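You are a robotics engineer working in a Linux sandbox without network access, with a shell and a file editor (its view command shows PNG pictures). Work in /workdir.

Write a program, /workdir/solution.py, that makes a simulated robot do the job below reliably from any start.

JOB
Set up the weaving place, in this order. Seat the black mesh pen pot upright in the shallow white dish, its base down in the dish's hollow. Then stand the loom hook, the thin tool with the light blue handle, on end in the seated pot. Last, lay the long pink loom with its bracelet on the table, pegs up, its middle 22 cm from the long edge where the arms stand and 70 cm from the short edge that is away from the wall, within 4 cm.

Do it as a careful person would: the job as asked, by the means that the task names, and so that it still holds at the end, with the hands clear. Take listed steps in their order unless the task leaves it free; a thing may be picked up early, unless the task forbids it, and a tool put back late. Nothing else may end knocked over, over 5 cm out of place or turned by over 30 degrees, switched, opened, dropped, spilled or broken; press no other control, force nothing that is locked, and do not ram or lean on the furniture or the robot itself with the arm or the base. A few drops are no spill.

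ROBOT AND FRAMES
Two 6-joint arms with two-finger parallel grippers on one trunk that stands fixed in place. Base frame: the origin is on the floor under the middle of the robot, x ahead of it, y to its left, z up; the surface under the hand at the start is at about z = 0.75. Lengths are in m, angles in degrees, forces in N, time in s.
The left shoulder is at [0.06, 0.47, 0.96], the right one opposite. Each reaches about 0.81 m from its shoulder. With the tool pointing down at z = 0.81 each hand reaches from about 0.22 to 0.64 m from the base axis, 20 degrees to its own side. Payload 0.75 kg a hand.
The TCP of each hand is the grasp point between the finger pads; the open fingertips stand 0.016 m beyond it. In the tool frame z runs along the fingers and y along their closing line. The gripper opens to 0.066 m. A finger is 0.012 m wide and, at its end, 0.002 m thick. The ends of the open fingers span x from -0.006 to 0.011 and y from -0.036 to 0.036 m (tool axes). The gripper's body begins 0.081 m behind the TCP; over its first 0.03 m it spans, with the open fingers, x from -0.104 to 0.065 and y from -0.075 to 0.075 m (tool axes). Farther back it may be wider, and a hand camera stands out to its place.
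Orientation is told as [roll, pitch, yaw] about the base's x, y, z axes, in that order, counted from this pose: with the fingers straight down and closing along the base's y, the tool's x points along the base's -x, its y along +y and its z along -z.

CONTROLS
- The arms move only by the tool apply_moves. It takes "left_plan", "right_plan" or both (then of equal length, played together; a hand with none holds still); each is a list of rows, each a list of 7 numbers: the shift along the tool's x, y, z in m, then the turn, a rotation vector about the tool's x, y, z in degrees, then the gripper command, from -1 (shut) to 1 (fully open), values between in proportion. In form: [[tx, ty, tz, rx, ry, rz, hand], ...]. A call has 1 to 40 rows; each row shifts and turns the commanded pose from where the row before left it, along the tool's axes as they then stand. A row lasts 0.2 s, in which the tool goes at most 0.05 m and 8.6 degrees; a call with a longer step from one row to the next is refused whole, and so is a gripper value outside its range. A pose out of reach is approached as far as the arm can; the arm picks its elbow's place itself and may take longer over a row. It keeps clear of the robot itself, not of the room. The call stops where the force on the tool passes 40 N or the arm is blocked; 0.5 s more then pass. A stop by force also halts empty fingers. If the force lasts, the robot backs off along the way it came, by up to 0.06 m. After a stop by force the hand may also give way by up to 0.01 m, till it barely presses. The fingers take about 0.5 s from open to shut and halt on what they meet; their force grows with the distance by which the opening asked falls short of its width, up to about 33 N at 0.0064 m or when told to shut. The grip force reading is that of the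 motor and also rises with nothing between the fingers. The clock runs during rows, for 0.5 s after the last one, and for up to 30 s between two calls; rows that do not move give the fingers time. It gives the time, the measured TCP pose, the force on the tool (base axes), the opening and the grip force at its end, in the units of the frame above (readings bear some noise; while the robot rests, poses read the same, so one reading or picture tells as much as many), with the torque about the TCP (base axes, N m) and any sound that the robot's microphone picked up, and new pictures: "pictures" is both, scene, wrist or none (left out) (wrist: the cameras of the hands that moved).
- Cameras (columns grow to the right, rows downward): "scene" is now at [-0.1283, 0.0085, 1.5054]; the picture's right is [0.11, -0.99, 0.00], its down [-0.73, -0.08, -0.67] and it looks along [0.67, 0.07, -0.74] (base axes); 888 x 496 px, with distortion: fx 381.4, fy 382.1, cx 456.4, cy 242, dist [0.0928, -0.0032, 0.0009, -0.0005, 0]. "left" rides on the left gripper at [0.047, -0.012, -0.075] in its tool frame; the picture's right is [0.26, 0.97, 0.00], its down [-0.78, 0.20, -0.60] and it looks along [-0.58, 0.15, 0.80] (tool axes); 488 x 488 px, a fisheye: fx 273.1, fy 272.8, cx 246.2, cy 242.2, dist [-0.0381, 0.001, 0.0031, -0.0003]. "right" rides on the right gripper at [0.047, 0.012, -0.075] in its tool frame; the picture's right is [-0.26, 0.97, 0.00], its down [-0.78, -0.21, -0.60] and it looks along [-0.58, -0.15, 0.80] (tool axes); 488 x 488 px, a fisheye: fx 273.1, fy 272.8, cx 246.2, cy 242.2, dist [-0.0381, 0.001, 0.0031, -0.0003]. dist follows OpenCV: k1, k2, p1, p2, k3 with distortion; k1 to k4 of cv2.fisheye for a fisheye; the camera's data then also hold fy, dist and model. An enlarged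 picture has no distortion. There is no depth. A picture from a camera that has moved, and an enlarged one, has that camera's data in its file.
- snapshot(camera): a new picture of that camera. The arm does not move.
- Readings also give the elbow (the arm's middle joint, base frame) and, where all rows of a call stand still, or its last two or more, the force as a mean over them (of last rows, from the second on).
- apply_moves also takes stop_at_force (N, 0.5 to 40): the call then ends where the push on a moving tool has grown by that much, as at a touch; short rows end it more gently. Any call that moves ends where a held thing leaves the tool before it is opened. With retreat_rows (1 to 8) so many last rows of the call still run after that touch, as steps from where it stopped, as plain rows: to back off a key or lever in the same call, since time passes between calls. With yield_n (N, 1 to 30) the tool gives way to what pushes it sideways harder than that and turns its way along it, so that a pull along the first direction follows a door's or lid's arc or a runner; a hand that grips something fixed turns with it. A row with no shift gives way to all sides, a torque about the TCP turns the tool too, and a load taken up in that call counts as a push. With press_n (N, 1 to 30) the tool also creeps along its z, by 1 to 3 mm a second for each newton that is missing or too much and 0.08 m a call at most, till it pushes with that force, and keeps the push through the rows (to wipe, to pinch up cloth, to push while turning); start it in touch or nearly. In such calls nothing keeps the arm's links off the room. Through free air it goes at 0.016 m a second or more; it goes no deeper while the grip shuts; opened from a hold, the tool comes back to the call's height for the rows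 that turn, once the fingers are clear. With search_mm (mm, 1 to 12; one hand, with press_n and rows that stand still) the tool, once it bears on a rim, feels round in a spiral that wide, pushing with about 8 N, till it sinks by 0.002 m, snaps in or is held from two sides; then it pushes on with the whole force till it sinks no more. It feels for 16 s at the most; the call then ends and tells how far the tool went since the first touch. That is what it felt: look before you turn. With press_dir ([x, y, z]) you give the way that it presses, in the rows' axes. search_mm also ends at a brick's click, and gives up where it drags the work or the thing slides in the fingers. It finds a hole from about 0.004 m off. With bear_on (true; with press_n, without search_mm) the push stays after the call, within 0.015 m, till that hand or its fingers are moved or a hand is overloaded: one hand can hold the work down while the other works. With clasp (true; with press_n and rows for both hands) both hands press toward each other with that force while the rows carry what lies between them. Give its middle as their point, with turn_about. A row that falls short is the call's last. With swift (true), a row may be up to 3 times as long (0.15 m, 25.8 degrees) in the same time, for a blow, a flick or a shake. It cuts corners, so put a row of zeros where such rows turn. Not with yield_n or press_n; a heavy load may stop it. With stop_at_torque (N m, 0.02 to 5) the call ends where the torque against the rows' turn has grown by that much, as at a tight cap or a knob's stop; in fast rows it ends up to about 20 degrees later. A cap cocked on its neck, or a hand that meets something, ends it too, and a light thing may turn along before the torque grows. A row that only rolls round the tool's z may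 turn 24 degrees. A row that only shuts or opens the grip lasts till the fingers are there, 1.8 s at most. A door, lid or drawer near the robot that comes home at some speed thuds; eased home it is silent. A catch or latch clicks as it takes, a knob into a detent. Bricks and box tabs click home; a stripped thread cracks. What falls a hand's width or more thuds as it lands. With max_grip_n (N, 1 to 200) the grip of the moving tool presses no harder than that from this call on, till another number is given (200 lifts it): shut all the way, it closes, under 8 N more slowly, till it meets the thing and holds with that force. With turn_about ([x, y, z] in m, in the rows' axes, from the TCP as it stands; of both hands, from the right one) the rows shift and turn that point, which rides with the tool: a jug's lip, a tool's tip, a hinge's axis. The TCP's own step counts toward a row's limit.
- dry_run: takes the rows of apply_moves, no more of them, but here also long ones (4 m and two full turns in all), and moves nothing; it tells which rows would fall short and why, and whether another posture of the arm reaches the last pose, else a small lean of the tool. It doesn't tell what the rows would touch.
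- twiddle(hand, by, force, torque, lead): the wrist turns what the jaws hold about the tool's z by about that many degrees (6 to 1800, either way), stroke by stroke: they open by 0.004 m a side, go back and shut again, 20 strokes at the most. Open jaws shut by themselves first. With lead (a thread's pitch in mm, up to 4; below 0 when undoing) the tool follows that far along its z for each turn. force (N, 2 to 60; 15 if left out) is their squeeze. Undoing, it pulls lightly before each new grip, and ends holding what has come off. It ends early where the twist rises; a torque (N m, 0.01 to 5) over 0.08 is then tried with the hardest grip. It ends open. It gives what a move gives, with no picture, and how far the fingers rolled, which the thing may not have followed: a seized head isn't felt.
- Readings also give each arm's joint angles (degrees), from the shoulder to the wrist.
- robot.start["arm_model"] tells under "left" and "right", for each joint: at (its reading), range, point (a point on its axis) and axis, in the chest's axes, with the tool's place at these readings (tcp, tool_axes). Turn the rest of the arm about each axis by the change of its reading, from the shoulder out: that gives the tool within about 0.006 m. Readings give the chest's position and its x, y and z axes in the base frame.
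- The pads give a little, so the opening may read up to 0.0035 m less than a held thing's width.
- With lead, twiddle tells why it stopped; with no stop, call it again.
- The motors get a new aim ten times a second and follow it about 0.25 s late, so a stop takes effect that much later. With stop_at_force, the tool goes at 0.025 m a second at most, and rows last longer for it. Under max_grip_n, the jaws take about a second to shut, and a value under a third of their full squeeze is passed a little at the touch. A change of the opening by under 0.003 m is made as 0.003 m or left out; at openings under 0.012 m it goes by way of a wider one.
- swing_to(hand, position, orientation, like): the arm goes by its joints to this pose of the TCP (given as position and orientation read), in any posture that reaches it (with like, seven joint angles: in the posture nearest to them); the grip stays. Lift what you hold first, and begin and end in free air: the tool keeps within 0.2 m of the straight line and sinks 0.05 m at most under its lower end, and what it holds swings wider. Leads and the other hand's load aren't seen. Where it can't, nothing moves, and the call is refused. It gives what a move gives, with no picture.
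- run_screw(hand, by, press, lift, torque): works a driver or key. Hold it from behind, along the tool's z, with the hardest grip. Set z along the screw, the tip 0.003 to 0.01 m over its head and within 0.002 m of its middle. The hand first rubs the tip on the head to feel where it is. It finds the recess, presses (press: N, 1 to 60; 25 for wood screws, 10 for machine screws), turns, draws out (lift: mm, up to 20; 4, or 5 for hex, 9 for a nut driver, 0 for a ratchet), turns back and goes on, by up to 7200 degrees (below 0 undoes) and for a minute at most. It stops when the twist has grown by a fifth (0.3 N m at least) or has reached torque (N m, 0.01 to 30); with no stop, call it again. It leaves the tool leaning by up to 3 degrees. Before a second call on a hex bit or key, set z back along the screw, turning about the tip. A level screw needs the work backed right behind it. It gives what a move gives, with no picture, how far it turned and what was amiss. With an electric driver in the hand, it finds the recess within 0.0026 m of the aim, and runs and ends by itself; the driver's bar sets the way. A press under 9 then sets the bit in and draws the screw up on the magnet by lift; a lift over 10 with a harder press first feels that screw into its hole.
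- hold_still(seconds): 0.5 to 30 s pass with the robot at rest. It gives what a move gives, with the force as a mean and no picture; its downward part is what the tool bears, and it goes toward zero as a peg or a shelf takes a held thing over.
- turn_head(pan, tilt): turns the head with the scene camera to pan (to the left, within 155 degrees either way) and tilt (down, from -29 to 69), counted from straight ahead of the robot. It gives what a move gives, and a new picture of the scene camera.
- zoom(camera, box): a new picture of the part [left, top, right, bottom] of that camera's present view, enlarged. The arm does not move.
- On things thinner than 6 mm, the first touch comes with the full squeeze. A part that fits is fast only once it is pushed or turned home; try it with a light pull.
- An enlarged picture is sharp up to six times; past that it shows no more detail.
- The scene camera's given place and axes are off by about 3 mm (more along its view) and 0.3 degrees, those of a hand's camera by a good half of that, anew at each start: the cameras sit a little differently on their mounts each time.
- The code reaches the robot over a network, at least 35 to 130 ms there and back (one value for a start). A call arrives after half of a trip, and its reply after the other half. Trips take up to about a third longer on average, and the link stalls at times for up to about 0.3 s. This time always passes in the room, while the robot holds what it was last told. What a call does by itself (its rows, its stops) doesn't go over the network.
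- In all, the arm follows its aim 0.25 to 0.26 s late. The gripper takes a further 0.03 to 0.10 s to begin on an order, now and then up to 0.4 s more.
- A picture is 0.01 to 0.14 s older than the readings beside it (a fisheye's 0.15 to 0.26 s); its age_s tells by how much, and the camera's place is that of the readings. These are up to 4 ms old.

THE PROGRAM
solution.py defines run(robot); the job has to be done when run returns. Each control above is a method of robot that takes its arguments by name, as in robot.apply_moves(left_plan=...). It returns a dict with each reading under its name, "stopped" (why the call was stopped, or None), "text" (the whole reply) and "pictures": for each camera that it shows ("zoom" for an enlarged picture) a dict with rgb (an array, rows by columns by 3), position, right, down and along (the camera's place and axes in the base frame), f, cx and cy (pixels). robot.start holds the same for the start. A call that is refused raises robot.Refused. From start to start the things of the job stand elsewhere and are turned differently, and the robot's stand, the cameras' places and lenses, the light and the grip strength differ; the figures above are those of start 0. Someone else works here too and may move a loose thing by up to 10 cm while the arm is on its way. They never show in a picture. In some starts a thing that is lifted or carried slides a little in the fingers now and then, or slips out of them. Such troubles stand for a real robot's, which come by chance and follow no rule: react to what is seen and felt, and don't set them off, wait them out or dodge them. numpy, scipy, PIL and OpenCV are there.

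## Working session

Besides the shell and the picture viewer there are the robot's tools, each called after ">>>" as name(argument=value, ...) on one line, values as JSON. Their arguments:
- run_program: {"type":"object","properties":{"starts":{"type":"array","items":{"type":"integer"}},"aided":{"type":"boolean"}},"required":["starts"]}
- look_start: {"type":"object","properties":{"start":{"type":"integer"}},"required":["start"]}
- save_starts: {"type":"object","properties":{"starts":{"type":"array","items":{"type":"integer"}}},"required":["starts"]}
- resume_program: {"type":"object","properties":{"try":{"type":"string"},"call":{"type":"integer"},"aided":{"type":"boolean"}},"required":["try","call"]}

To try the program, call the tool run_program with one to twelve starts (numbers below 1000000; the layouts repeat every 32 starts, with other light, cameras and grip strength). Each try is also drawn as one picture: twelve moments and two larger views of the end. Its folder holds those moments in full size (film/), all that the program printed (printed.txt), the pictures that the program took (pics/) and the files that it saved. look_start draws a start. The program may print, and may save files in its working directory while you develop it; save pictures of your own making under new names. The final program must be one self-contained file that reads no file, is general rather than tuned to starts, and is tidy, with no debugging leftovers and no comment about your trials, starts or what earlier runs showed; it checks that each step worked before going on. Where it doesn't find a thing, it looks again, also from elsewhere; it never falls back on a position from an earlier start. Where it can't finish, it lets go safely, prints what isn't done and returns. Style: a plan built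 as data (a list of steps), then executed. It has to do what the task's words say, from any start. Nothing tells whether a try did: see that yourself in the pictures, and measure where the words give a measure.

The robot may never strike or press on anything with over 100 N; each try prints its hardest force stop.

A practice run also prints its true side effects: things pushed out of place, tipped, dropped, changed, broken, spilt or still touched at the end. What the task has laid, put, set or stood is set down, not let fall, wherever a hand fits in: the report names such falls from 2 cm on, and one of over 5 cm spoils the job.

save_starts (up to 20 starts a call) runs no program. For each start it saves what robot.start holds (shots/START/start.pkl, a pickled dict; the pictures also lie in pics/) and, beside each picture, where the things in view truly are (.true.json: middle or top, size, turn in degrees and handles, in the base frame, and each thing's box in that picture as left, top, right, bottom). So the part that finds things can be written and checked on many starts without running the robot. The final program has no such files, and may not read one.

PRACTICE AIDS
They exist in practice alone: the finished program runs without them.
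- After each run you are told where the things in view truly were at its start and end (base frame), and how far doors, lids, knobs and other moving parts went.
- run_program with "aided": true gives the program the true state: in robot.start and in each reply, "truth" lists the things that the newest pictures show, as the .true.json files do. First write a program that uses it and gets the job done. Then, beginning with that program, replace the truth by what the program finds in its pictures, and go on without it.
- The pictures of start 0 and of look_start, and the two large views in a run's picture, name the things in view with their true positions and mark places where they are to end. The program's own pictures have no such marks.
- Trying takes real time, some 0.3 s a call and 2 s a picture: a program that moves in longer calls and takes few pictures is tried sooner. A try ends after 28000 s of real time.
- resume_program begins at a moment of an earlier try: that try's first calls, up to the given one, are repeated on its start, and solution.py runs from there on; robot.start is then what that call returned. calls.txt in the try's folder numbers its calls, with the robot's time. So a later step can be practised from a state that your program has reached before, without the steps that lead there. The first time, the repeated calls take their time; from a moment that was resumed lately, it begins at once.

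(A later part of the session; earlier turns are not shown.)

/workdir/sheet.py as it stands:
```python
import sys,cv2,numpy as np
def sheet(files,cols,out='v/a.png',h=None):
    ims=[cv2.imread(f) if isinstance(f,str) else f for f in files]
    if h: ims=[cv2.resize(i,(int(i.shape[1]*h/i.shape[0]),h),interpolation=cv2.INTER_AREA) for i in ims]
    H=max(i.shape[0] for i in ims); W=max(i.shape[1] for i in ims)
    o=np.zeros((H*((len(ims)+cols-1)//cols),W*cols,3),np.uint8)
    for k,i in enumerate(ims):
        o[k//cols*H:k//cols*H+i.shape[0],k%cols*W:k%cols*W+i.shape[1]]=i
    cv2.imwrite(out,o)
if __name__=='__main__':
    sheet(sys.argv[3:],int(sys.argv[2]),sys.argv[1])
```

```bash
cd /workdir && ls -la . src runs && cat src/a_head.py src/b_view.py
```

```text
.:
total 96
drwxr-xr-x  8 agent agent  4096 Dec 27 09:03 .
drwxr-xr-x 22 root  root   4096 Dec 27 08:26 ..
-rw-r--r--  1 agent agent   714 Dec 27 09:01 dev.py
drwxr-xr-x  2 agent agent  4096 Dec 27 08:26 pics
drwxr-xr-x 14 agent agent  4096 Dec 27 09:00 runs
-rw-r--r--  1 agent agent   579 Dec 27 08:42 sheet.py
drwxr-xr-x 34 agent agent  4096 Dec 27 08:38 shots
-rw-r--r--  1 agent agent 22162 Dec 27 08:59 solution.py
drwxr-xr-x  2 agent agent  4096 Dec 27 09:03 src
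drwxr-xr-x  3 agent agent  4096 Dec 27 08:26 start0
-rw-r--r--  1 agent agent   808 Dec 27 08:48 t1.py
-rw-r--r--  1 agent agent   660 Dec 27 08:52 t2.py
-rw-r--r--  1 agent agent   817 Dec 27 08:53 t3.py
-rw-r--r--  1 agent agent   880 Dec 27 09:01 t4.py
-rw-r--r--  1 agent agent   739 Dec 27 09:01 t5.py
-rw-r--r--  1 agent agent  1318 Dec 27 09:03 t6.py
drwxr-xr-x  2 agent agent  4096 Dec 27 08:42 v
-rw-r--r--  1 agent agent  5633 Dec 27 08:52 vis.py

runs:
total 56
drwxr-xr-x 14 agent agent 4096 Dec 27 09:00 .
drwxr-xr-x  8 agent agent 4096 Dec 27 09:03 ..
drwxr-xr-x  4 agent agent 4096 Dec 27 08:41 003_start0
drwxr-xr-x  4 agent agent 4096 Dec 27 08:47 004_start0
drwxr-xr-x  4 agent agent 4096 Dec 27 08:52 005_start0
drwxr-xr-x  4 agent agent 4096 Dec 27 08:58 006_start1
drwxr-xr-x  4 agent agent 4096 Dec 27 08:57 006_start25
drwxr-xr-x  4 agent agent 4096 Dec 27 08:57 006_start29
drwxr-xr-x  4 agent agent 4096 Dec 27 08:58 006_start4
drwxr-xr-x  4 agent agent 4096 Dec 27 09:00 007_start14
drwxr-xr-x  4 agent agent 4096 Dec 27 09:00 007_start20
drwxr-xr-x  4 agent agent 4096 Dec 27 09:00 007_start25
drwxr-xr-x  4 agent agent 4096 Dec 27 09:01 007_start27
drwxr-xr-x  4 agent agent 4096 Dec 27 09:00 007_start29

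src:
total 52
drwxr-xr-x 2 agent agent  4096 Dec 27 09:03 .
drwxr-xr-x 8 agent agent  4096 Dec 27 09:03 ..
-rw-r--r-- 1 agent agent  2133 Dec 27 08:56 a_head.py
-rw-r--r-- 1 agent agent  7964 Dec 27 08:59 b_view.py
-rw-r--r-- 1 agent agent 12871 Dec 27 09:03 c_find.py
-rw-r--r-- 1 agent agent  9521 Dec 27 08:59 d_arm.py
-rw-r--r-- 1 agent agent  2544 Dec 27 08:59 z_collect.py
"""Set up the weaving place: pen pot into the dish, hook into the pot, loom to its place.

The head camera maps the table top. A hand camera's picture is matched to the wood grain of that
map, which tells where the hand truly is, so the things and the hands are measured in one frame.
"""
from collections import namedtuple

import cv2
import numpy as np
from scipy.optimize import least_squares, minimize
from scipy.spatial.transform import Rotation

# Lengths in m, angles in degrees.
TABLE_Z = 0.75
POT_RADIUS, POT_HEIGHT, POT_WALL = 0.040, 0.098, 0.003
DISH_RADIUS, DISH_HEIGHT, SEAT_HEIGHT = 0.055, 0.024, 0.012
HOOK_LENGTH, HANDLE_LENGTH, HANDLE_WIDTH = 0.143, 0.092, 0.012
LOOM_LENGTH, LOOM_WIDTH, LOOM_HEIGHT = 0.312, 0.046, 0.030
FROM_LONG_EDGE, FROM_SHORT_EDGE, LOOM_TOLERANCE = 0.22, 0.70, 0.04
FINGERTIP, FULL_OPENING = 0.016, 0.066
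WORK_AREA = (0.20, 0.86, -0.66, 0.44)
UP = np.array([0.0, 0.0, 1.0])


class Trouble(Exception):
    """An attempt at a step did not work out."""


def turn(axes, *angles):
    return Rotation.from_euler(axes, angles if len(axes) > 1 else angles[0], degrees=True).as_matrix()


def heading(vector):
    return float(np.degrees(np.arctan2(vector[1], vector[0])))


def toward(angle):
    return np.array([np.cos(np.radians(angle)), np.sin(np.radians(angle)), 0.0])


def wrap(angle, period=360.0):
    return (angle + period / 2) % period - period / 2


def at_height(point, z):
    return np.array([point[0], point[1], z])


def apart(a, b):
    """Distance between two points as seen from above."""
    return float(np.hypot(a[0] - b[0], a[1] - b[1]))


def unit(vector):
    return vector / np.linalg.norm(vector, axis=-1, keepdims=True)


def around(point, reach):
    return point[0] - reach, point[0] + reach, point[1] - reach, point[1] + reach


def grid(area, step, z):
    """Points of a level plane; rows run along x and columns along y."""
    x, y = np.meshgrid(np.arange(area[0], area[1], step), np.arange(area[2], area[3], step), indexing="ij")
    return np.stack([x, y, np.full_like(x, z)], -1)


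def blur(image, sigma):
    return cv2.GaussianBlur(image, (0, 0), sigma)


# ---------------------------------------------------------------- pictures

class View:
    """One picture with its camera."""

    def __init__(self, picture):
        self.rgb = np.ascontiguousarray(picture["rgb"], dtype=np.uint8)
        self.position = np.array(picture["position"], float)
        axes = np.array([picture["right"], picture["down"], picture["along"]], float).T
        self.axes = Rotation.from_matrix(axes).as_matrix()
        self.focal = np.array([picture["f"], picture.get("fy", picture["f"])])
        self.middle = np.array([picture["cx"], picture["cy"]])
        self.fisheye = picture.get("model") == "fisheye"
        self.dist = np.array(picture.get("dist", np.zeros(5)), float)

    def project(self, points):
        q, k = (np.asarray(points, float) - self.position) @ self.axes, self.dist
        if self.fisheye:
            r = np.hypot(q[..., 0], q[..., 1]) + 1e-12
            t = np.minimum(np.arctan2(r, q[..., 2]), 1.5)
            s = t * t
            n = q[..., :2] * (t * (1 + s * (k[0] + s * (k[1] + s * (k[2] + s * k[3])))) / r)[..., None]
        else:
            n = q[..., :2] / np.maximum(q[..., 2:], 1e-3)
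            if k.any():
                x, y = n[..., 0], n[..., 1]
                s = np.minimum(x * x + y * y, 6)
                gain = 1 + s * (k[0] + s * (k[1] + s * k[4]))
                n = np.stack([x * gain + 2 * k[2] * x * y + k[3] * (s + 2 * x * x),
                              y * gain + 2 * k[3] * x * y + k[2] * (s + 2 * y * y)], -1)
        return n * self.focal + self.middle

    def colours(self, points):
        """The colours seen at a 2-D array of points, and which of the points are in the picture."""
        pixels = self.project(points).astype(np.float32)
        seen = ((pixels >= 1) & (pixels <= np.array(self.rgb.shape[1::-1]) - 2)).all(-1)
        if self.fisheye:
            seen &= (((pixels - self.middle) / self.focal) ** 2).sum(-1) < 1.0
        return cv2.remap(self.rgb, pixels, None, cv2.INTER_LINEAR) * seen[..., None], seen


class Mosaic:
    """Pictures taken from one place; each point is read from the sharpest one that shows it."""

    def __init__(self, views):
        self.views = sorted(views, key=lambda view: view.focal[0])
        self.position = views[0].position

    def colours(self, points):
        rgb, seen = self.views[0].colours(points)
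        for view in self.views[1:]:
            more, inside = view.colours(points)
            rgb[inside] = more[inside]
            seen |= inside
        return rgb, seen


def hsv(rgb):
    return cv2.split(cv2.cvtColor(rgb, cv2.COLOR_RGB2HSV))


def is_wood(rgb):
    hue, saturation, value = hsv(blur(rgb, 1))
    return (hue >= 8) & (hue <= 21) & (saturation > 150) & (value > 35)


def wood_grain(rgb, mask):
    """The fine pattern of the wood, free of shadows and brightness."""
    weight = mask.astype(np.float32)

    def mean(image, sigma):
        return blur(image * weight, sigma) / (blur(weight, sigma) + 1e-4)

    level = np.log(rgb[..., :2].astype(np.float32).sum(-1) + 20)
    fine = mean(level, 0.8) - mean(level, 4)
    return fine / np.sqrt(mean(fine * fine, 10) + 1e-5) * weight


def shrink(mask, size):
    return cv2.erode(mask.astype(np.uint8), np.ones((size, size), np.uint8))


class TableMap:
    """The wood grain of the table as seen from above, to which hand cameras are matched."""

    STEP = 0.001
    ROUNDS = ((24, 45, 4.0), (20, 8, 2.0), (16, 4, 1.2))  # half patch, search, tolerance (map steps)

    def __init__(self, mosaic):
        self.points = grid(WORK_AREA, self.STEP, TABLE_Z)
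        rgb, _ = mosaic.colours(self.points)
        self.grain = wood_grain(rgb, shrink(is_wood(rgb), 3))

    def register(self, view, axis):
        """Correct the view's camera pose; False, and no change, if the grain does not match.

        The pose may be far off about the given axis, so several turns about it are tried.
        """
        position, axes = view.position, view.axes
        for angle in (0, 6, -6, 12, -12):
            view.position, view.axes = position, Rotation.from_rotvec(np.radians(angle) * axis).as_matrix() @ axes
            for half, search, tolerance in self.ROUNDS:
                seen, mapped = self._match(view, half, search)
                agreeing = self._fit(view, seen, mapped, tolerance) if len(seen) >= 6 else 0
                if agreeing < 6:
                    break
            turned = np.degrees(Rotation.from_matrix(view.axes @ axes.T).magnitude())
            near = turned < 18 and np.linalg.norm(view.position - position) < 0.04
            if near and agreeing >= max(20, 0.6 * len(seen)):
                return True
        view.position, view.axes = position, axes
        return False

    def _match(self, view, half, search):
        """Where patches of the view seem to lie on the table, and where the map has them."""
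        centre = (view.position[:2] + 0.05 * view.axes[:2, 2] - self.points[0, 0, :2]) / self.STEP
        low = np.maximum(centre.astype(int) - 260, 0)
        points = self.points[low[0]:low[0] + 520, low[1]:low[1] + 520]
        if min(points.shape[:2]) < 4 * half:
            return [], []
        rgb, _ = view.colours(points)
        usable = shrink(is_wood(rgb) & (unit(view.position - points)[..., 2] > 0.42), 5)
        grain = wood_grain(rgb, usable)
        padded = np.pad(self.grain, search)
        size, seen, mapped = 2 * half, [], []
        for i in range(0, grain.shape[0] - size, half):
            for j in range(0, grain.shape[1] - size, half):
                if usable[i:i + size, j:j + size].mean() < 0.6:
                    continue
                patch = grain[i:i + size, j:j + size]
                window = padded[low[0] + i:, low[1] + j:][:size + 2 * search, :size + 2 * search]
                score = cv2.matchTemplate(window, patch, cv2.TM_CCORR) / ((patch * patch).sum() + 1e-6)
                if score.max() > 0.2:
                    seen.append(points[i + half, j + half])
                    mapped.append(seen[-1] + self.STEP * np.append(peak(score) - search, 0))
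        return np.array(seen), np.array(mapped)

    def _fit(self, view, seen, mapped, tolerance):
        """Move the camera so that the patches land on their matches; how many then agree."""
        rays = seen - view.position

        def misfit(change):
            place, way = view.position + change[:3], Rotation.from_rotvec(change[3:]).apply(rays)
            return (place + way * ((TABLE_Z - place[2]) / way[:, 2:]) - mapped)[:, :2] / self.STEP

        start = misfit(np.zeros(6))
        slope = np.stack([(misfit(1e-4 * axis) - start) / 1e-4 for axis in np.eye(6)], -1)
        prior = np.diag([100.0] * 3 + [10.0] * 3)
        random, guesses = np.random.default_rng(0), []
        for _ in range(200):
            few = random.choice(len(seen), 3, replace=False)
            a = slope[few].reshape(-1, 6)
            guesses.append(-np.linalg.solve(a.T @ a + prior @ prior, a.T @ start[few].ravel()))
        guess = min(guesses, key=lambda g: np.minimum(((start + slope @ g) ** 2).sum(1), tolerance ** 2).sum())
        change = least_squares(lambda c: np.r_[misfit(c).ravel(), 0.3 * prior @ c], guess, loss="cauchy",
                               f_scale=tolerance / 2, x_scale=[0.001] * 3 + [0.005] * 3).x
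        agreeing = int((np.linalg.norm(misfit(change), axis=1) < tolerance).sum())
        view.position = view.position + change[:3]
        view.axes = Rotation.from_rotvec(change[3:]).as_matrix() @ view.axes
        return agreeing


def peak(score):
    """Row and column of the highest score, to a fraction of a step."""
    i, j = np.unravel_index(score.argmax(), score.shape)
    if not (0 < i < score.shape[0] - 1 and 0 < j < score.shape[1] - 1):
        return np.array([i, j], float)
    lines = score[i - 1:i + 2, j], score[i, j - 1:j + 2]
    return np.array([i, j]) + [0.5 * (a - c) / (a - 2 * b + c - 1e-9) for a, b, c in lines]
```

```bash
cd /workdir && cat src/c_find.py
```

```text
# ---------------------------------------------------------------- finding things

Pot = namedtuple("Pot", "foot axis")  # the middle of its underside, and the way to its rim
Bar = namedtuple("Bar", "point way")  # hook: butt and way to the tip; loom: middle and long way
Band = namedtuple("Band", "radius height half side")  # a circular edge: side +1 outer, -1 inner

POT_BANDS = (Band(0.0400, 0.0950, 0.0030, 1), Band(0.0377, 0.0950, 0.0030, -1), Band(0.0400, 0.0035, 0.0033, 1))
DISH_BANDS = (Band(DISH_RADIUS, DISH_HEIGHT - 0.001, 0.0007, 1),)


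def ramp(value, zero, one):
    return np.clip((value.astype(np.float32) - zero) / (one - zero), 0, 1)


def wood_level(view):
    """How bright the table is in a picture; other brightnesses are judged against it."""
    rgb = (view.views[-1] if isinstance(view, Mosaic) else view).rgb[::3, ::3]
    wood = is_wood(np.ascontiguousarray(rgb))
    return float(np.median(rgb[..., 0][wood])) if wood.sum() > 50 else 170.0


def blackness(rgb, level):
    red, blue = rgb[..., 0].astype(np.float32), rgb[..., 2]
    return ramp((red + 0.7 * np.maximum(red - blue, 0)) / level, 0.95, 0.5)


def whiteness(rgb, level):
    _, saturation, value = hsv(rgb)
    green_lack = (rgb[..., 2].astype(np.float32) - rgb[..., 1]) / np.maximum(value, 1)
    return ramp(saturation, 130, 50) * ramp(value / level, 0.3, 0.6) * ramp(green_lack, 0.16, 0.08)


def is_handle(rgb):
    hue, saturation, value = hsv(rgb)
    return (hue >= 78) & (hue <= 102) & (saturation > 60) & (value > 35)


def is_loom(rgb):
    green, blue = rgb[..., 1].astype(np.float32), rgb[..., 2].astype(np.float32)
    return (blue > 1.1 * green + 3) & (blue > 0.5 * rgb[..., 0]) & (hsv(rgb)[1] > 35)


def ring_means(view, area, z, quality, rings, step=0.002):
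    """For each place in the area, the mean quality in rings around it, at the height z."""
    pad = int(max(outer for _, outer in rings) / step) + 1
    points = grid(np.add(area, np.array([-1, 1, -1, 1]) * pad * step), step, z)
    rgb, seen = view.colours(points)
    seen = seen.astype(np.float32)
    value = quality(rgb, wood_level(view)) * seen
    radius, means = step * np.hypot(*np.mgrid[-pad:pad + 1, -pad:pad + 1]), []
    for inner, outer in rings:
        kernel = ramp(np.abs(radius - (inner + outer) / 2), (outer - inner + step) / 2, (outer - inner - step) / 2)
        kernel /= kernel.sum()
        mean = cv2.filter2D(value, -1, kernel) / np.maximum(cv2.filter2D(seen, -1, kernel), 0.5)
        means.append(mean[pad:-pad, pad:-pad])
    return points[pad:-pad, pad:-pad], means


def best_places(points, score, count):
    score = score.copy()
    for _ in range(count):
        place = points.reshape(-1, 3)[score.argmax()]
        yield place, score.max()
        score[np.linalg.norm(points - place, axis=-1) < 0.025] = -np.inf


def fit_round(views, bands, quality, foot, axis, stiffness, reaches=(0.006, 0.003, 0.0015)):
    """Fit a round thing's circular edges to pictures.

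    The stiffness holds the foot's x, y, z and the axis to their first values. Gives the foot, the
    axis and for each band the part of its edge that was found.
    """
    angles = np.radians(np.arange(0, 360, 5.0))[:, None]
    east = unit(np.cross([0.1, 1, 0], axis))
    north, levels = np.cross(axis, east), [wood_level(view) for view in views]

    def edge(change, band, eye):
        tip = Rotation.from_rotvec(change[3] * east + change[4] * north)
        up, out = tip.apply(axis), tip.apply(np.cos(angles) * east + np.sin(angles) * north)
        points, tangent = foot + change[:3] + band.height * up + band.radius * out, np.cross(up, out)
        normal = unit(np.cross(tangent, points - eye))
        normal *= band.side * np.sign((normal * out).sum(1, keepdims=True))
        return points + band.half * np.sign(normal @ up)[:, None] * up, normal, tangent

    change, step, half = np.zeros(5), 0.00025, 6
    for reach in reaches:
        offsets, found = np.arange(-reach - half * step, reach + (half + 0.5) * step, step), []
        for view, level in zip(views, levels):
            for band in bands:
                points, normal, tangent = edge(change, band, view.position)
                line = points[:, None] + offsets[:, None] * normal[:, None]
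                samples = [view.colours(line + along * tangent[:, None]) for along in (-0.0012, 0, 0.0012)]
                profile = np.mean([quality(rgb, level) for rgb, _ in samples], axis=0)
                fall = cv2.filter2D(profile, -1, -np.sin(np.linspace(-np.pi, np.pi, 2 * half + 1))[None] / 3.73)
                fall = fall[:, half:-half]
                strong = (fall.max(1) > 0.2) & samples[1][1].all(1)
                found.append((band, view.position, line[np.arange(len(line)), half + fall.argmax(1)], normal, strong))

        def gaps(c):
            return [1000 * ((edge(c, band, eye)[0] - spots) * normal).sum(1)[strong]
                    for band, eye, spots, normal, strong in found]

        change = least_squares(lambda c: np.concatenate(gaps(c) + [c * stiffness]), change, loss="cauchy",
                               f_scale=200 * reach, x_scale=[0.001] * 3 + [0.01] * 2, max_nfev=25).x
    parts = np.reshape([(np.abs(gap) < 0.8).sum() / len(angles) for gap in gaps(change)], (len(views), -1))
    return foot + change[:3], Rotation.from_rotvec(change[3] * east + change[4] * north).apply(axis), parts.max(0)


ON_TABLE = np.array([0, 0, 1e5, 1e4, 1e4])


def find_dish(view, area=WORK_AREA):
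    """The middle of the dish's underside."""
    points, (rim, beyond) = ring_means(view, area, TABLE_Z + DISH_HEIGHT, whiteness, ((0.046, 0.053), (0.058, 0.064)))
    fits = [fit_round([view], DISH_BANDS, whiteness, at_height(place, TABLE_Z), UP, ON_TABLE)
            for place, score in best_places(points, rim - beyond, 3) if score > 0.25]
    fits = [fit for fit in fits if fit[2][0] > 0.4]
    return max(fits, key=lambda fit: fit[2][0])[0] if fits else None


def find_pot(view, area=WORK_AREA, floor=TABLE_Z):
    """The pot, if it stands about upright at this height."""
    points, (inside, rim, outside) = ring_means(view, area, floor + POT_HEIGHT - 0.003, blackness,
                                                ((0.028, 0.033), (0.037, 0.040), (0.044, 0.049)))
    _, (base, beyond) = ring_means(view, area, floor + 0.004, blackness, ((0.030, 0.038), (0.044, 0.052)))
    score = rim - (inside + outside) / 2 + 0.5 * cv2.dilate(base - beyond, np.ones((9, 9), np.uint8))
    for place, height in best_places(points, score, 3):
        if height > 0.25:
            foot, axis, parts = fit_round([view], POT_BANDS, blackness, at_height(place, floor), UP,
                                          np.array([0, 0, 1e4, 10, 10]), (0.008, 0.005, 0.003, 0.0015))
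            if parts[0] + parts[1] > 0.7 and parts[2] > 0.15 and axis[2] > 0.93:
                return Pot(foot, axis)
    return None


def long_axis(points):
    """Middle, way, length and width of a set of points that fills a strip."""
    middle = points.mean(0)
    _, spread, ways = np.linalg.svd(points - middle, full_matrices=False)
    low, high = np.percentile((points - middle) @ ways[0], [0.5, 99.5])
    return middle + ways[0] * (low + high) / 2, ways[0], (high - low) / 0.99, spread[1] * np.sqrt(12 / len(points))


def handles(view, points):
    """The light blue strips that a picture shows on a plane of points, longest first."""
    mask = cv2.morphologyEx(is_handle(view.colours(points)[0]).astype(np.uint8), cv2.MORPH_OPEN, np.ones((4, 4)))
    count, labels, stats, _ = cv2.connectedComponentsWithStats(cv2.morphologyEx(mask, cv2.MORPH_CLOSE, np.ones((4, 4))))
    strips = [long_axis(points[labels == k]) for k in range(1, count) if stats[k, cv2.CC_STAT_AREA] > 200]
    return sorted((strip for strip in strips if 0.007 < strip[3] < 0.02), key=lambda strip: -strip[2])


def find_hook(view, area=WORK_AREA, expected=None):
    """The hook lying on the table. Its tip is at the end that the shaft and the dark grip are nearer to."""
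    for middle, way, length, _ in handles(view, grid(area, 0.001, TABLE_Z + HANDLE_WIDTH / 2)):
        if not 0.85 < length / HANDLE_LENGTH < 1.2:
            continue

        def strip(start, end, aside):
            along, across = np.meshgrid(np.linspace(start, end, 40), aside)
            rgb, seen = view.colours(middle + along[..., None] * way + across[..., None] * np.cross(UP, way))
            return np.array(hsv(rgb), np.float32), seen

        def tipward(sign):
            (_, saturation, _), seen = strip(sign * 0.052, sign * 0.088, np.linspace(-0.006, 0.006, 25))
            across = np.median(saturation, axis=1)
            shaft = (min(across[:4].mean(), across[-4:].mean()) - across[7:-7].min()) / 80 if seen.all() else 0.3
            shade = np.log(strip(sign * 0.012, sign * 0.021, np.linspace(-0.004, 0.004, 9))[0][2].mean() + 1)
            return np.clip(shaft, 0, 1) - 4 * shade

        vote = tipward(1) - tipward(-1) + (0 if expected is None else 0.5 * way @ expected.way)
        way = way if vote > 0 else -way
        return Bar(middle - way * HANDLE_LENGTH / 2, way)
    return None


def find_loom(view, area=WORK_AREA):
    """The loom lying on the table."""
    step, z = 0.002, TABLE_Z + 0.013
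    points = grid(area, step, z)
    mask = cv2.morphologyEx(is_loom(view.colours(points)[0]).astype(np.uint8), cv2.MORPH_CLOSE, np.ones((5, 5)))
    coarse, reach = blur(mask.astype(np.float32), 1)[::2, ::2], int(LOOM_LENGTH / 4 / step) + 2
    offsets, guesses = 2 * step * np.moveaxis(np.mgrid[-reach:reach + 1, -reach:reach + 1], 0, -1), []
    for angle in range(0, 180, 4):
        along, across = np.abs(offsets @ toward(angle)[:2]), np.abs(offsets @ toward(angle + 90)[:2])
        kernel = ((along < LOOM_LENGTH / 2) & (across < LOOM_WIDTH / 2)).astype(np.float32)
        cover = cv2.filter2D(coarse, -1, kernel / kernel.sum(), borderType=cv2.BORDER_CONSTANT)
        guesses.append((cover.max(), *points[::2, ::2].reshape(-1, 3)[cover.argmax(), :2], angle))
    cover, *guess = max(guesses)
    if cover < 0.75:
        return None
    # The outline seen from aside is wider than the loom; the middle of that outline is sought.
    soft = blur(mask.astype(np.float32), 3)
    along, across = np.meshgrid(np.linspace(-0.5, 0.5, 80) * LOOM_LENGTH, np.linspace(-0.5, 0.5, 15) * LOOM_WIDTH)

    def uncovered(x):
        spots = x[:2] + along[..., None] * toward(x[2])[:2] + across[..., None] * toward(x[2] + 90)[:2]
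        cells = ((spots - points[0, 0, :2]) / step).astype(np.float32)
        return -cv2.remap(soft, cells[..., 1], cells[..., 0], cv2.INTER_LINEAR).mean()

    simplex = guess + np.vstack([np.zeros(3), np.diag([0.004, 0.004, 2])])
    x = minimize(uncovered, guess, method="Nelder-Mead", options={"initial_simplex": simplex, "fatol": 1e-6}).x
    return Bar(at_height(x, TABLE_Z), toward(x[2]))


def table_edge(view, start, inward, along):
    """A point on a straight edge of the table and its inward normal, searched from outside."""
    depth, spots = np.arange(0, 0.45, 0.001), []
    lines = start + along[:, None, None] * np.cross(UP, inward) + depth[:, None] * inward
    rgb, _ = view.colours(lines)
    rgb = cv2.blur(rgb, (1, 3))
    top = is_wood(rgb) * ramp(rgb[..., 0] / wood_level(view), 0.25, 0.55)
    rise = cv2.filter2D(top, -1, np.r_[-np.ones(8), 0, np.ones(8)][None] / 8)
    crest = (rise > 0.5) & (rise == cv2.dilate(rise, np.ones((1, 15), np.uint8)))
    spots = lines[crest]
    if len(spots) < len(along) / 3:
        return None
    # The edge is the outermost long straight line along which the wood begins.
    found = []
    for angle in np.arange(-12, 12.1, 0.5):
        normal = turn("Z", angle) @ inward
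        level = np.sort(spots @ normal)
        votes = np.searchsorted(level, level + 0.003) - np.searchsorted(level, level - 0.003)
        found.append((votes.max(), angle, level[votes.argmax()]))
    votes, angle, level = max(found)
    if votes < len(along) / 3:
        return None
    middle, way, _, _ = long_axis(spots[np.abs(spots @ (turn("Z", angle) @ inward) - level) < 0.004])
    normal = np.cross(UP, way)
    return middle, normal * np.sign(normal @ inward)


def find_loom_place(view):
    """Where the loom's middle belongs. The wall is at the robot's right."""
    long_edge = table_edge(view, np.array([0.18, 0, TABLE_Z]), toward(0), np.arange(-0.5, 0.55, 0.004))
    if long_edge is None:
        return None
    corner_side = np.array([long_edge[0][0], 0.9, TABLE_Z])
    short_edge = table_edge(view, corner_side, toward(-90), np.arange(0.03, 0.55, 0.004))
    if short_edge is None:
        return None
    normals = np.array([long_edge[1][:2], short_edge[1][:2]])
    levels = [long_edge[0] @ long_edge[1] + FROM_LONG_EDGE, short_edge[0] @ short_edge[1] + FROM_SHORT_EDGE]
    return at_height(np.linalg.solve(normals, levels), TABLE_Z)
```

```bash
cd /workdir && cat src/d_arm.py src/z_collect.py dev.py t6.py
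```

```text
# ---------------------------------------------------------------- arms

class Arm:
    """One arm, commanded by where its tool is truly to be.

    A posture is (waist, shoulder, elbow, pitch, side, roll). A stance is the tool's (tilt, side,
    roll) relative to the arm's upright plane: tilt 0 points down and 90 straight outward. With
    side 0 the forearm does not turn, and the wrist may pass through its stretched position.
    """

    # How far the command runs ahead of a joint that is falling or rising, due to its friction.
    LEAD = np.array([[-0.2, -2.2, -0.6, -0.6, -0.2, -0.3], [0.2, -0.2, 0.3, 0.0, 0.2, 0.3]])
    DOWN = np.diag([-1.0, 1.0, -1.0])

    def __init__(self, robot, side):
        self.robot, self.side = robot, side
        self.sign = 1 if side == "right" else -1
        model = robot.start["arm_model"][side]
        shoulder, elbow, wrist = (np.array(model["point"][k]) for k in (1, 3, 5))
        self.shoulder = shoulder + robot.start["chest position"]
        self.links = np.linalg.norm([elbow - shoulder, wrist - elbow, model["tcp"] - wrist], axis=1)
        self.shift, self.twist = np.zeros(3), np.eye(3)  # the true pose against the read one
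        self.grip = 1.0
        self.reply = robot.start
        self.command = self.read_posture()

    # Kinematics, in terms of the readings.

    def forward(self, posture):
        waist, shoulder, elbow, pitch, side, roll = posture
        upper, fore = np.radians([shoulder, shoulder + elbow])
        out, up = self.links[:2] @ np.array([[np.sin(upper), np.cos(upper)], [np.sin(fore), np.cos(fore)]])
        axes = turn("ZYX", waist, shoulder + elbow + pitch, side) @ turn("Z", roll)
        return self.shoulder + out * toward(waist) + up * UP + self.links[2] * axes[:, 2], axes

    def _wrist(self, position, stance):
        """The waist angle, and how far out and up from the shoulder the wrist lies."""
        tilt, side = np.radians(stance[:2])
        way, hand = position - self.shoulder, self.links[2]
        flat, aside = np.hypot(*way[:2]), -hand * np.sin(side)
        waist = heading(way) - np.degrees(np.arcsin(np.clip(aside / flat, -1, 1)))
        out = np.sqrt(max(flat ** 2 - aside ** 2, 0)) - hand * np.cos(side) * np.sin(tilt)
        return waist, out, way[2] + hand * np.cos(side) * np.cos(tilt)

    def stretch(self, position, stance):
        """The wrist's distance from the shoulder, as a part of the arm's length."""
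        return np.hypot(*self._wrist(position, stance)[1:]) / self.links[:2].sum()

    def inverse(self, position, stance):
        if not 0.25 < self.stretch(position, stance) < 0.995:
            raise Trouble(f"a place is out of the {self.side} arm's reach")
        waist, out, up = self._wrist(position, stance)
        (a, b), c = self.links[:2], np.hypot(out, up)
        upper = np.degrees(np.arctan2(out, up) - np.arccos((a * a + c * c - b * b) / (2 * a * c)))
        elbow = 180 - np.degrees(np.arccos((a * a + b * b - c * c) / (2 * a * b)))
        return np.array([waist, upper, elbow, 180 - stance[0] - upper - elbow, stance[1], stance[2]])

    @staticmethod
    def stance_in(posture):
        return np.array([180 - posture[1:4].sum(), posture[4], posture[5]])

    @staticmethod
    def _stance_of(waist, axes):
        pitch, side, roll = Rotation.from_matrix(turn("Z", -waist) @ axes).as_euler("YXZ", degrees=True)
        return np.array([wrap(180 - pitch), side, roll])

    def read_pose(self):
        angles = self.reply[self.side + "_orientation"]
        return np.array(self.reply[self.side + "_position"]), turn("xyz", *angles) @ self.DOWN

    def read_posture(self):
        position, axes = self.read_pose()
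        waist = heading(position - self.links[2] * axes[:, 2] - self.shoulder)
        return self.inverse(position, self._stance_of(waist, axes))

    # The true pose.

    def true_axes(self, position, stance):
        waist = self._wrist(position, stance)[0]
        return turn("ZYX", waist, 180 - stance[0], stance[1]) @ self.twist @ turn("Z", stance[2])

    def _offset(self, position):
        return turn("Z", heading(position - self.shoulder)) @ self.shift

    @property
    def position(self):
        position = self.read_pose()[0]
        return position + self._offset(position)

    @property
    def stance(self):
        return self.stance_in(self.read_posture())

    @property
    def axes(self):
        return self.true_axes(self.read_pose()[0], self.stance)

    @property
    def opening(self):
        return self.reply[self.side + "_opening"]

    def stance_for(self, position, axes):
        """The stance that gives the tool these true axes at this position."""
        stance = np.zeros(3)
        for _ in range(6):
            roll = turn("Z", stance[2])
            stance = self._stance_of(self._wrist(position, stance)[0], axes @ roll.T @ self.twist.T @ roll)
        return stance

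    def stance_aiming(self, position, vector, direction, near):
        """The stance with side 0 in which a vector in the tool's axes points in this direction."""
        def miss(x):
            return self.true_axes(position, (x[0], 0, x[1])) @ vector - direction

        tilt, roll = least_squares(miss, [near[0], near[2]]).x
        return np.array([tilt, 0, roll])

    def look(self, table):
        """A picture of the hand camera; its match with the table's map renews the true pose."""
        self.play([self.command], pictures="wrist")
        view = View(self.reply["pictures"][self.side])
        position, axes = self.read_pose()
        mount, mount_axes = axes.T @ (view.position - position), axes.T @ view.axes
        view.position, view.axes = self.position + self.axes @ mount, self.axes @ mount_axes
        view.matched = table.register(view, self.axes[:, 2])
        if view.matched:
            true = view.axes @ mount_axes.T
            roll = turn("Z", self.stance[2])
            self.twist = roll @ axes.T @ true @ roll.T
            self.shift = turn("Z", -heading(position - self.shoulder)) @ (view.position - true @ mount - position)
        return view

    # Motion.

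    def play(self, postures, pictures="none", **options):
        """Send rows that pass through these postures."""
        rows, last = [], self.command
        position, axes = self.forward(last)
        for goal in postures:
            end, end_axes = self.forward(goal)
            angle = np.degrees(Rotation.from_matrix(axes.T @ end_axes).magnitude())
            count = int(max(np.linalg.norm(end - position) / 0.045, angle / 8)) + 1
            for posture in np.linspace(last, goal, count + 1)[1:]:
                end, end_axes = self.forward(posture)
                spin = Rotation.from_matrix(axes.T @ end_axes).as_rotvec(degrees=True)
                rows.append([float(v) for v in (*axes.T @ (end - position), *spin, self.grip)])
                position, axes = end, end_axes
            last = goal
        for first in range(0, len(rows), 40):
            self.reply = self.robot.apply_moves(**{self.side + "_plan": rows[first:first + 40]},
                                                pictures=pictures, **options)
            if self.reply["stopped"] or "out of reach" in self.reply["text"]:
                self.command = self.read_posture()
                raise Trouble(f"the {self.side} arm stopped: {self.reply['stopped'] or 'out of reach'}")
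        self.command = last

    def move(self, position, stance=None, speed=0.12):
        """Go straight to a true position, allowing for each joint's friction, and come to rest."""
        here = self.read_posture()
        first=here#DEV
        start, start_stance = self.forward(here)[0], self.stance_in(here)
        stance = self.stance_in(self.aim) if stance is None else np.array(stance, float)
        end = position - self._offset(position)
        self.aim = self.inverse(end, stance)
        count = int(np.ceil(max(np.linalg.norm(end - start) / (0.2 * speed), 1,
                                np.abs(stance - start_stance).sum() / 6, np.abs(self.aim - here)[:4].max() / 5)))
        lead, postures = self.command - here, []
        for part in np.linspace(0, 1, count + 1)[1:]:
            posture = self.inverse(start + part * (end - start), start_stance + part * (stance - start_stance))
            step = posture - here
            wanted = np.where(step > 0, self.LEAD[1], self.LEAD[0])
            lead = lead + (wanted - lead) * np.minimum(np.abs(step) / 0.15, 1)
            postures.append(posture + lead * [1, 1, 1, 1, 0, 1])
            here = posture
        self.play(postures + [postures[-1]] * 2)
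        LEADS.append((self.side,self.aim,self.aim-first,step,self.command-self.read_posture()))#DEV

    def swing(self, position, stance):
        """Go by the joints to a pose in free air; this also fixes the commanded pose anew."""
        posture = self.inverse(np.array(position, float), stance)
        position, axes = self.forward(posture)
        waist, shoulder, elbow, pitch, _, roll = posture
        self.reply = self.robot.swing_to(
            hand=self.side, position=position.tolist(),
            orientation=Rotation.from_matrix(axes @ self.DOWN).as_euler("xyz", degrees=True).tolist(),
            like=[float(v) for v in (self.sign * waist, shoulder - 11, 0, elbow + 11, 0, pitch, self.sign * roll)])
        self.command = self.aim = posture

    def set_opening(self, width):
        self.grip = float(np.clip(2 * width / FULL_OPENING - 1, -1, 1))
        self.play([self.command] * 4)


import pickle
LEADS=[]
def zoom(robot,scene,points):
    px=scene.project(np.array(points)); lo,hi=px.min(0),px.max(0)
    size=scene.rgb.shape[1::-1]
    box=[int(max(lo[0],0)),int(max(lo[1],0)),int(min(hi[0]+1,size[0])),int(min(hi[1]+1,size[1]))]
    return View(robot.zoom(camera='scene',box=box)['pictures']['zoom'])
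def corners(a,zs=(0.75,)): return [[x,y,z] for x in a[:2] for y in a[2:] for z in zs]
def run(robot):
    np.set_printoptions(suppress=True,precision=1)
    D={}
    L,R=Arm(robot,'left'),Arm(robot,'right')
    L.swing([0.28,0.47,1.06],(0,0,0)); R.swing([0.28,-0.47,1.06],(0,0,0))
    r=robot.turn_head(pan=0,tilt=50)
    r=robot.hold_still(seconds=0.5); r=robot.snapshot(camera='scene'); scene=View(r['pictures']['scene'])
    T={t['name']:t for t in r['truth']}; D['truth']=T
    tiles=[zoom(robot,scene,corners(xs+ys)) for xs in ((0.2,0.5),(0.48,0.86)) for ys in ((-0.66,-0.1),(-0.12,0.44))]
    D['survey']=[scene]+tiles
    M=TableMap(Mosaic(D['survey']))
    pot=np.array(T['pen pot']['centre']); D['wrist']=[]
    def visit(tag,A,p,st):
        A.move(p,st); v=A.look(M); print(tag,v.matched,1000*(A.position-p),1000*A.shift,Rotation.from_matrix(A.twist).as_rotvec(degrees=True))
        D['wrist'].append((tag,v,A.position,A.axes)); D.setdefault('wt',[]).append(A.reply['truth'])
    A=L if pot[1]>0 else R
    side=toward(heading(pot-A.shoulder)-90*A.sign)*0.039
    tilt=30
    while A.stretch(at_height(pot+side,0.93),(tilt,0,0))>0.97: tilt+=1
    A.move(at_height(pot*0.8+0.2*A.shoulder,1.0),(tilt,0,0))
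    visit('pot',A,at_height(pot+side,0.93),(tilt,0,0))
    visit('pot',A,at_height(pot+side,0.885),(tilt,0,0))
    A.move(at_height(pot*0.8+0.2*A.shoulder,1.0))
    A.move(np.array([0.28,-0.47*A.sign,1.06]),(0,0,0))
    h=T['loom hook']; d=toward(h['yaw']); p=np.array(h['centre'])-d*0.055
    ax=np.array([d,np.cross(-UP,d),-UP]).T
    st=R.stance_for(p,ax); st[2]=np.clip(st[2],-168,168)
    R.move(at_height(p,0.95),st)
    visit('hook',R,at_height(p,0.86),st)
    st=R.stance_for(p,ax); st[2]=np.clip(st[2],-168,168)
    visit('hook',R,at_height(p,0.80),st)
    R.move(at_height(p,0.9))
    l=T['pink peg loom']; p=np.array(l['centre']); ax=turn('ZY',l['yaw']+90,160)
    R.move(at_height(p,0.92),R.stance_for(p,ax))
    visit('loom',R,at_height(p,0.87),R.stance_for(p,ax))
    visit('loom',R,at_height(p,0.815),R.stance_for(p,ax))
    D['survey']=[v.__dict__ for v in D['survey']]; D['wrist']=[(t,v.__dict__,p,a) for t,v,p,a in D['wrist']]
    D['leads']=LEADS
    pickle.dump(D,open('data.pkl','wb'))
import pickle,glob,sys,numpy as np,cv2,os,json
np.set_printoptions(suppress=True,precision=3,linewidth=200)
src=''.join(open(f).read() for f in sorted(glob.glob('/workdir/src/[a-y]_*.py')))
exec(src)
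from sheet import sheet
def mk(d):
    v=View.__new__(View); v.__dict__.update(d); return v
def data():
    for f in sorted(glob.glob('/workdir/runs/00[67]*/data.pkl')):
        D=pickle.load(open(f,'rb')); D['survey']=[mk(v) for v in D['survey']]; D['wrist']=[(t,mk(v),p,a) for t,v,p,a in D['wrist']]
        yield f.split('/')[-2],D
def loadpic(f):
    d=json.load(open(f.replace('.png','.json'))); d['rgb']=cv2.imread(f)[:,:,::-1]; return View(d)
def show(rgb): return np.ascontiguousarray(rgb[::-1,::-1,::-1])
from dev import *
import time
def mm(a): return np.round(1000*np.asarray(a),1)
def rep(tag,v,T,which,area=WORK_AREA):
    o=[]
    if 'd' in which:
        d=find_dish(v,area); o+=['dish',None if d is None else mm(d-T['dish']['top'])[:2]]
    if 'p' in which:
        p=find_pot(v,area); o+=['pot',None if p is None else (mm(p.foot-T['pen pot']['centre']+[0,0,.049]),np.degrees(p.axis[:2]).round(1),fit_round([v],POT_BANDS,blackness,p.foot,p.axis,ON_TABLE,(0.0015,))[2].round(2))]
    if 'h' in which:
        h=find_hook(v,area); o+=['hook',None if h is None else (mm(h.point+h.way*HOOK_LENGTH/2-T['loom hook']['centre'])[:2],round(wrap(heading(h.way)-T['loom hook']['yaw']),1))]
    if 'l' in which:
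        l=find_loom(v,area); o+=['loom',None if l is None else (mm(l.point-T['pink peg loom']['centre'])[:2],round(wrap(heading(l.way)-90-T['pink peg loom']['yaw'],180),1))]
    if 'g' in which:
        g=find_loom_place(v); o+=['goal',None if g is None else mm(g-T['craft table']['top']-[-.06,.15,0])[:2]]
    print(tag,*o,flush=True) if 0 else print(tag,' '.join(str(x) for x in o).replace('array',''))
if __name__=='__main__':
  for n,D in data():
    T=D['truth']; t0=time.time()
    rep(n,Mosaic(D['survey']),T,'dphlg')
    for t,v,p,a in D['wrist']:
        if t!='loom': rep('    '+t,v,T,t[0],around(p,0.16))
```

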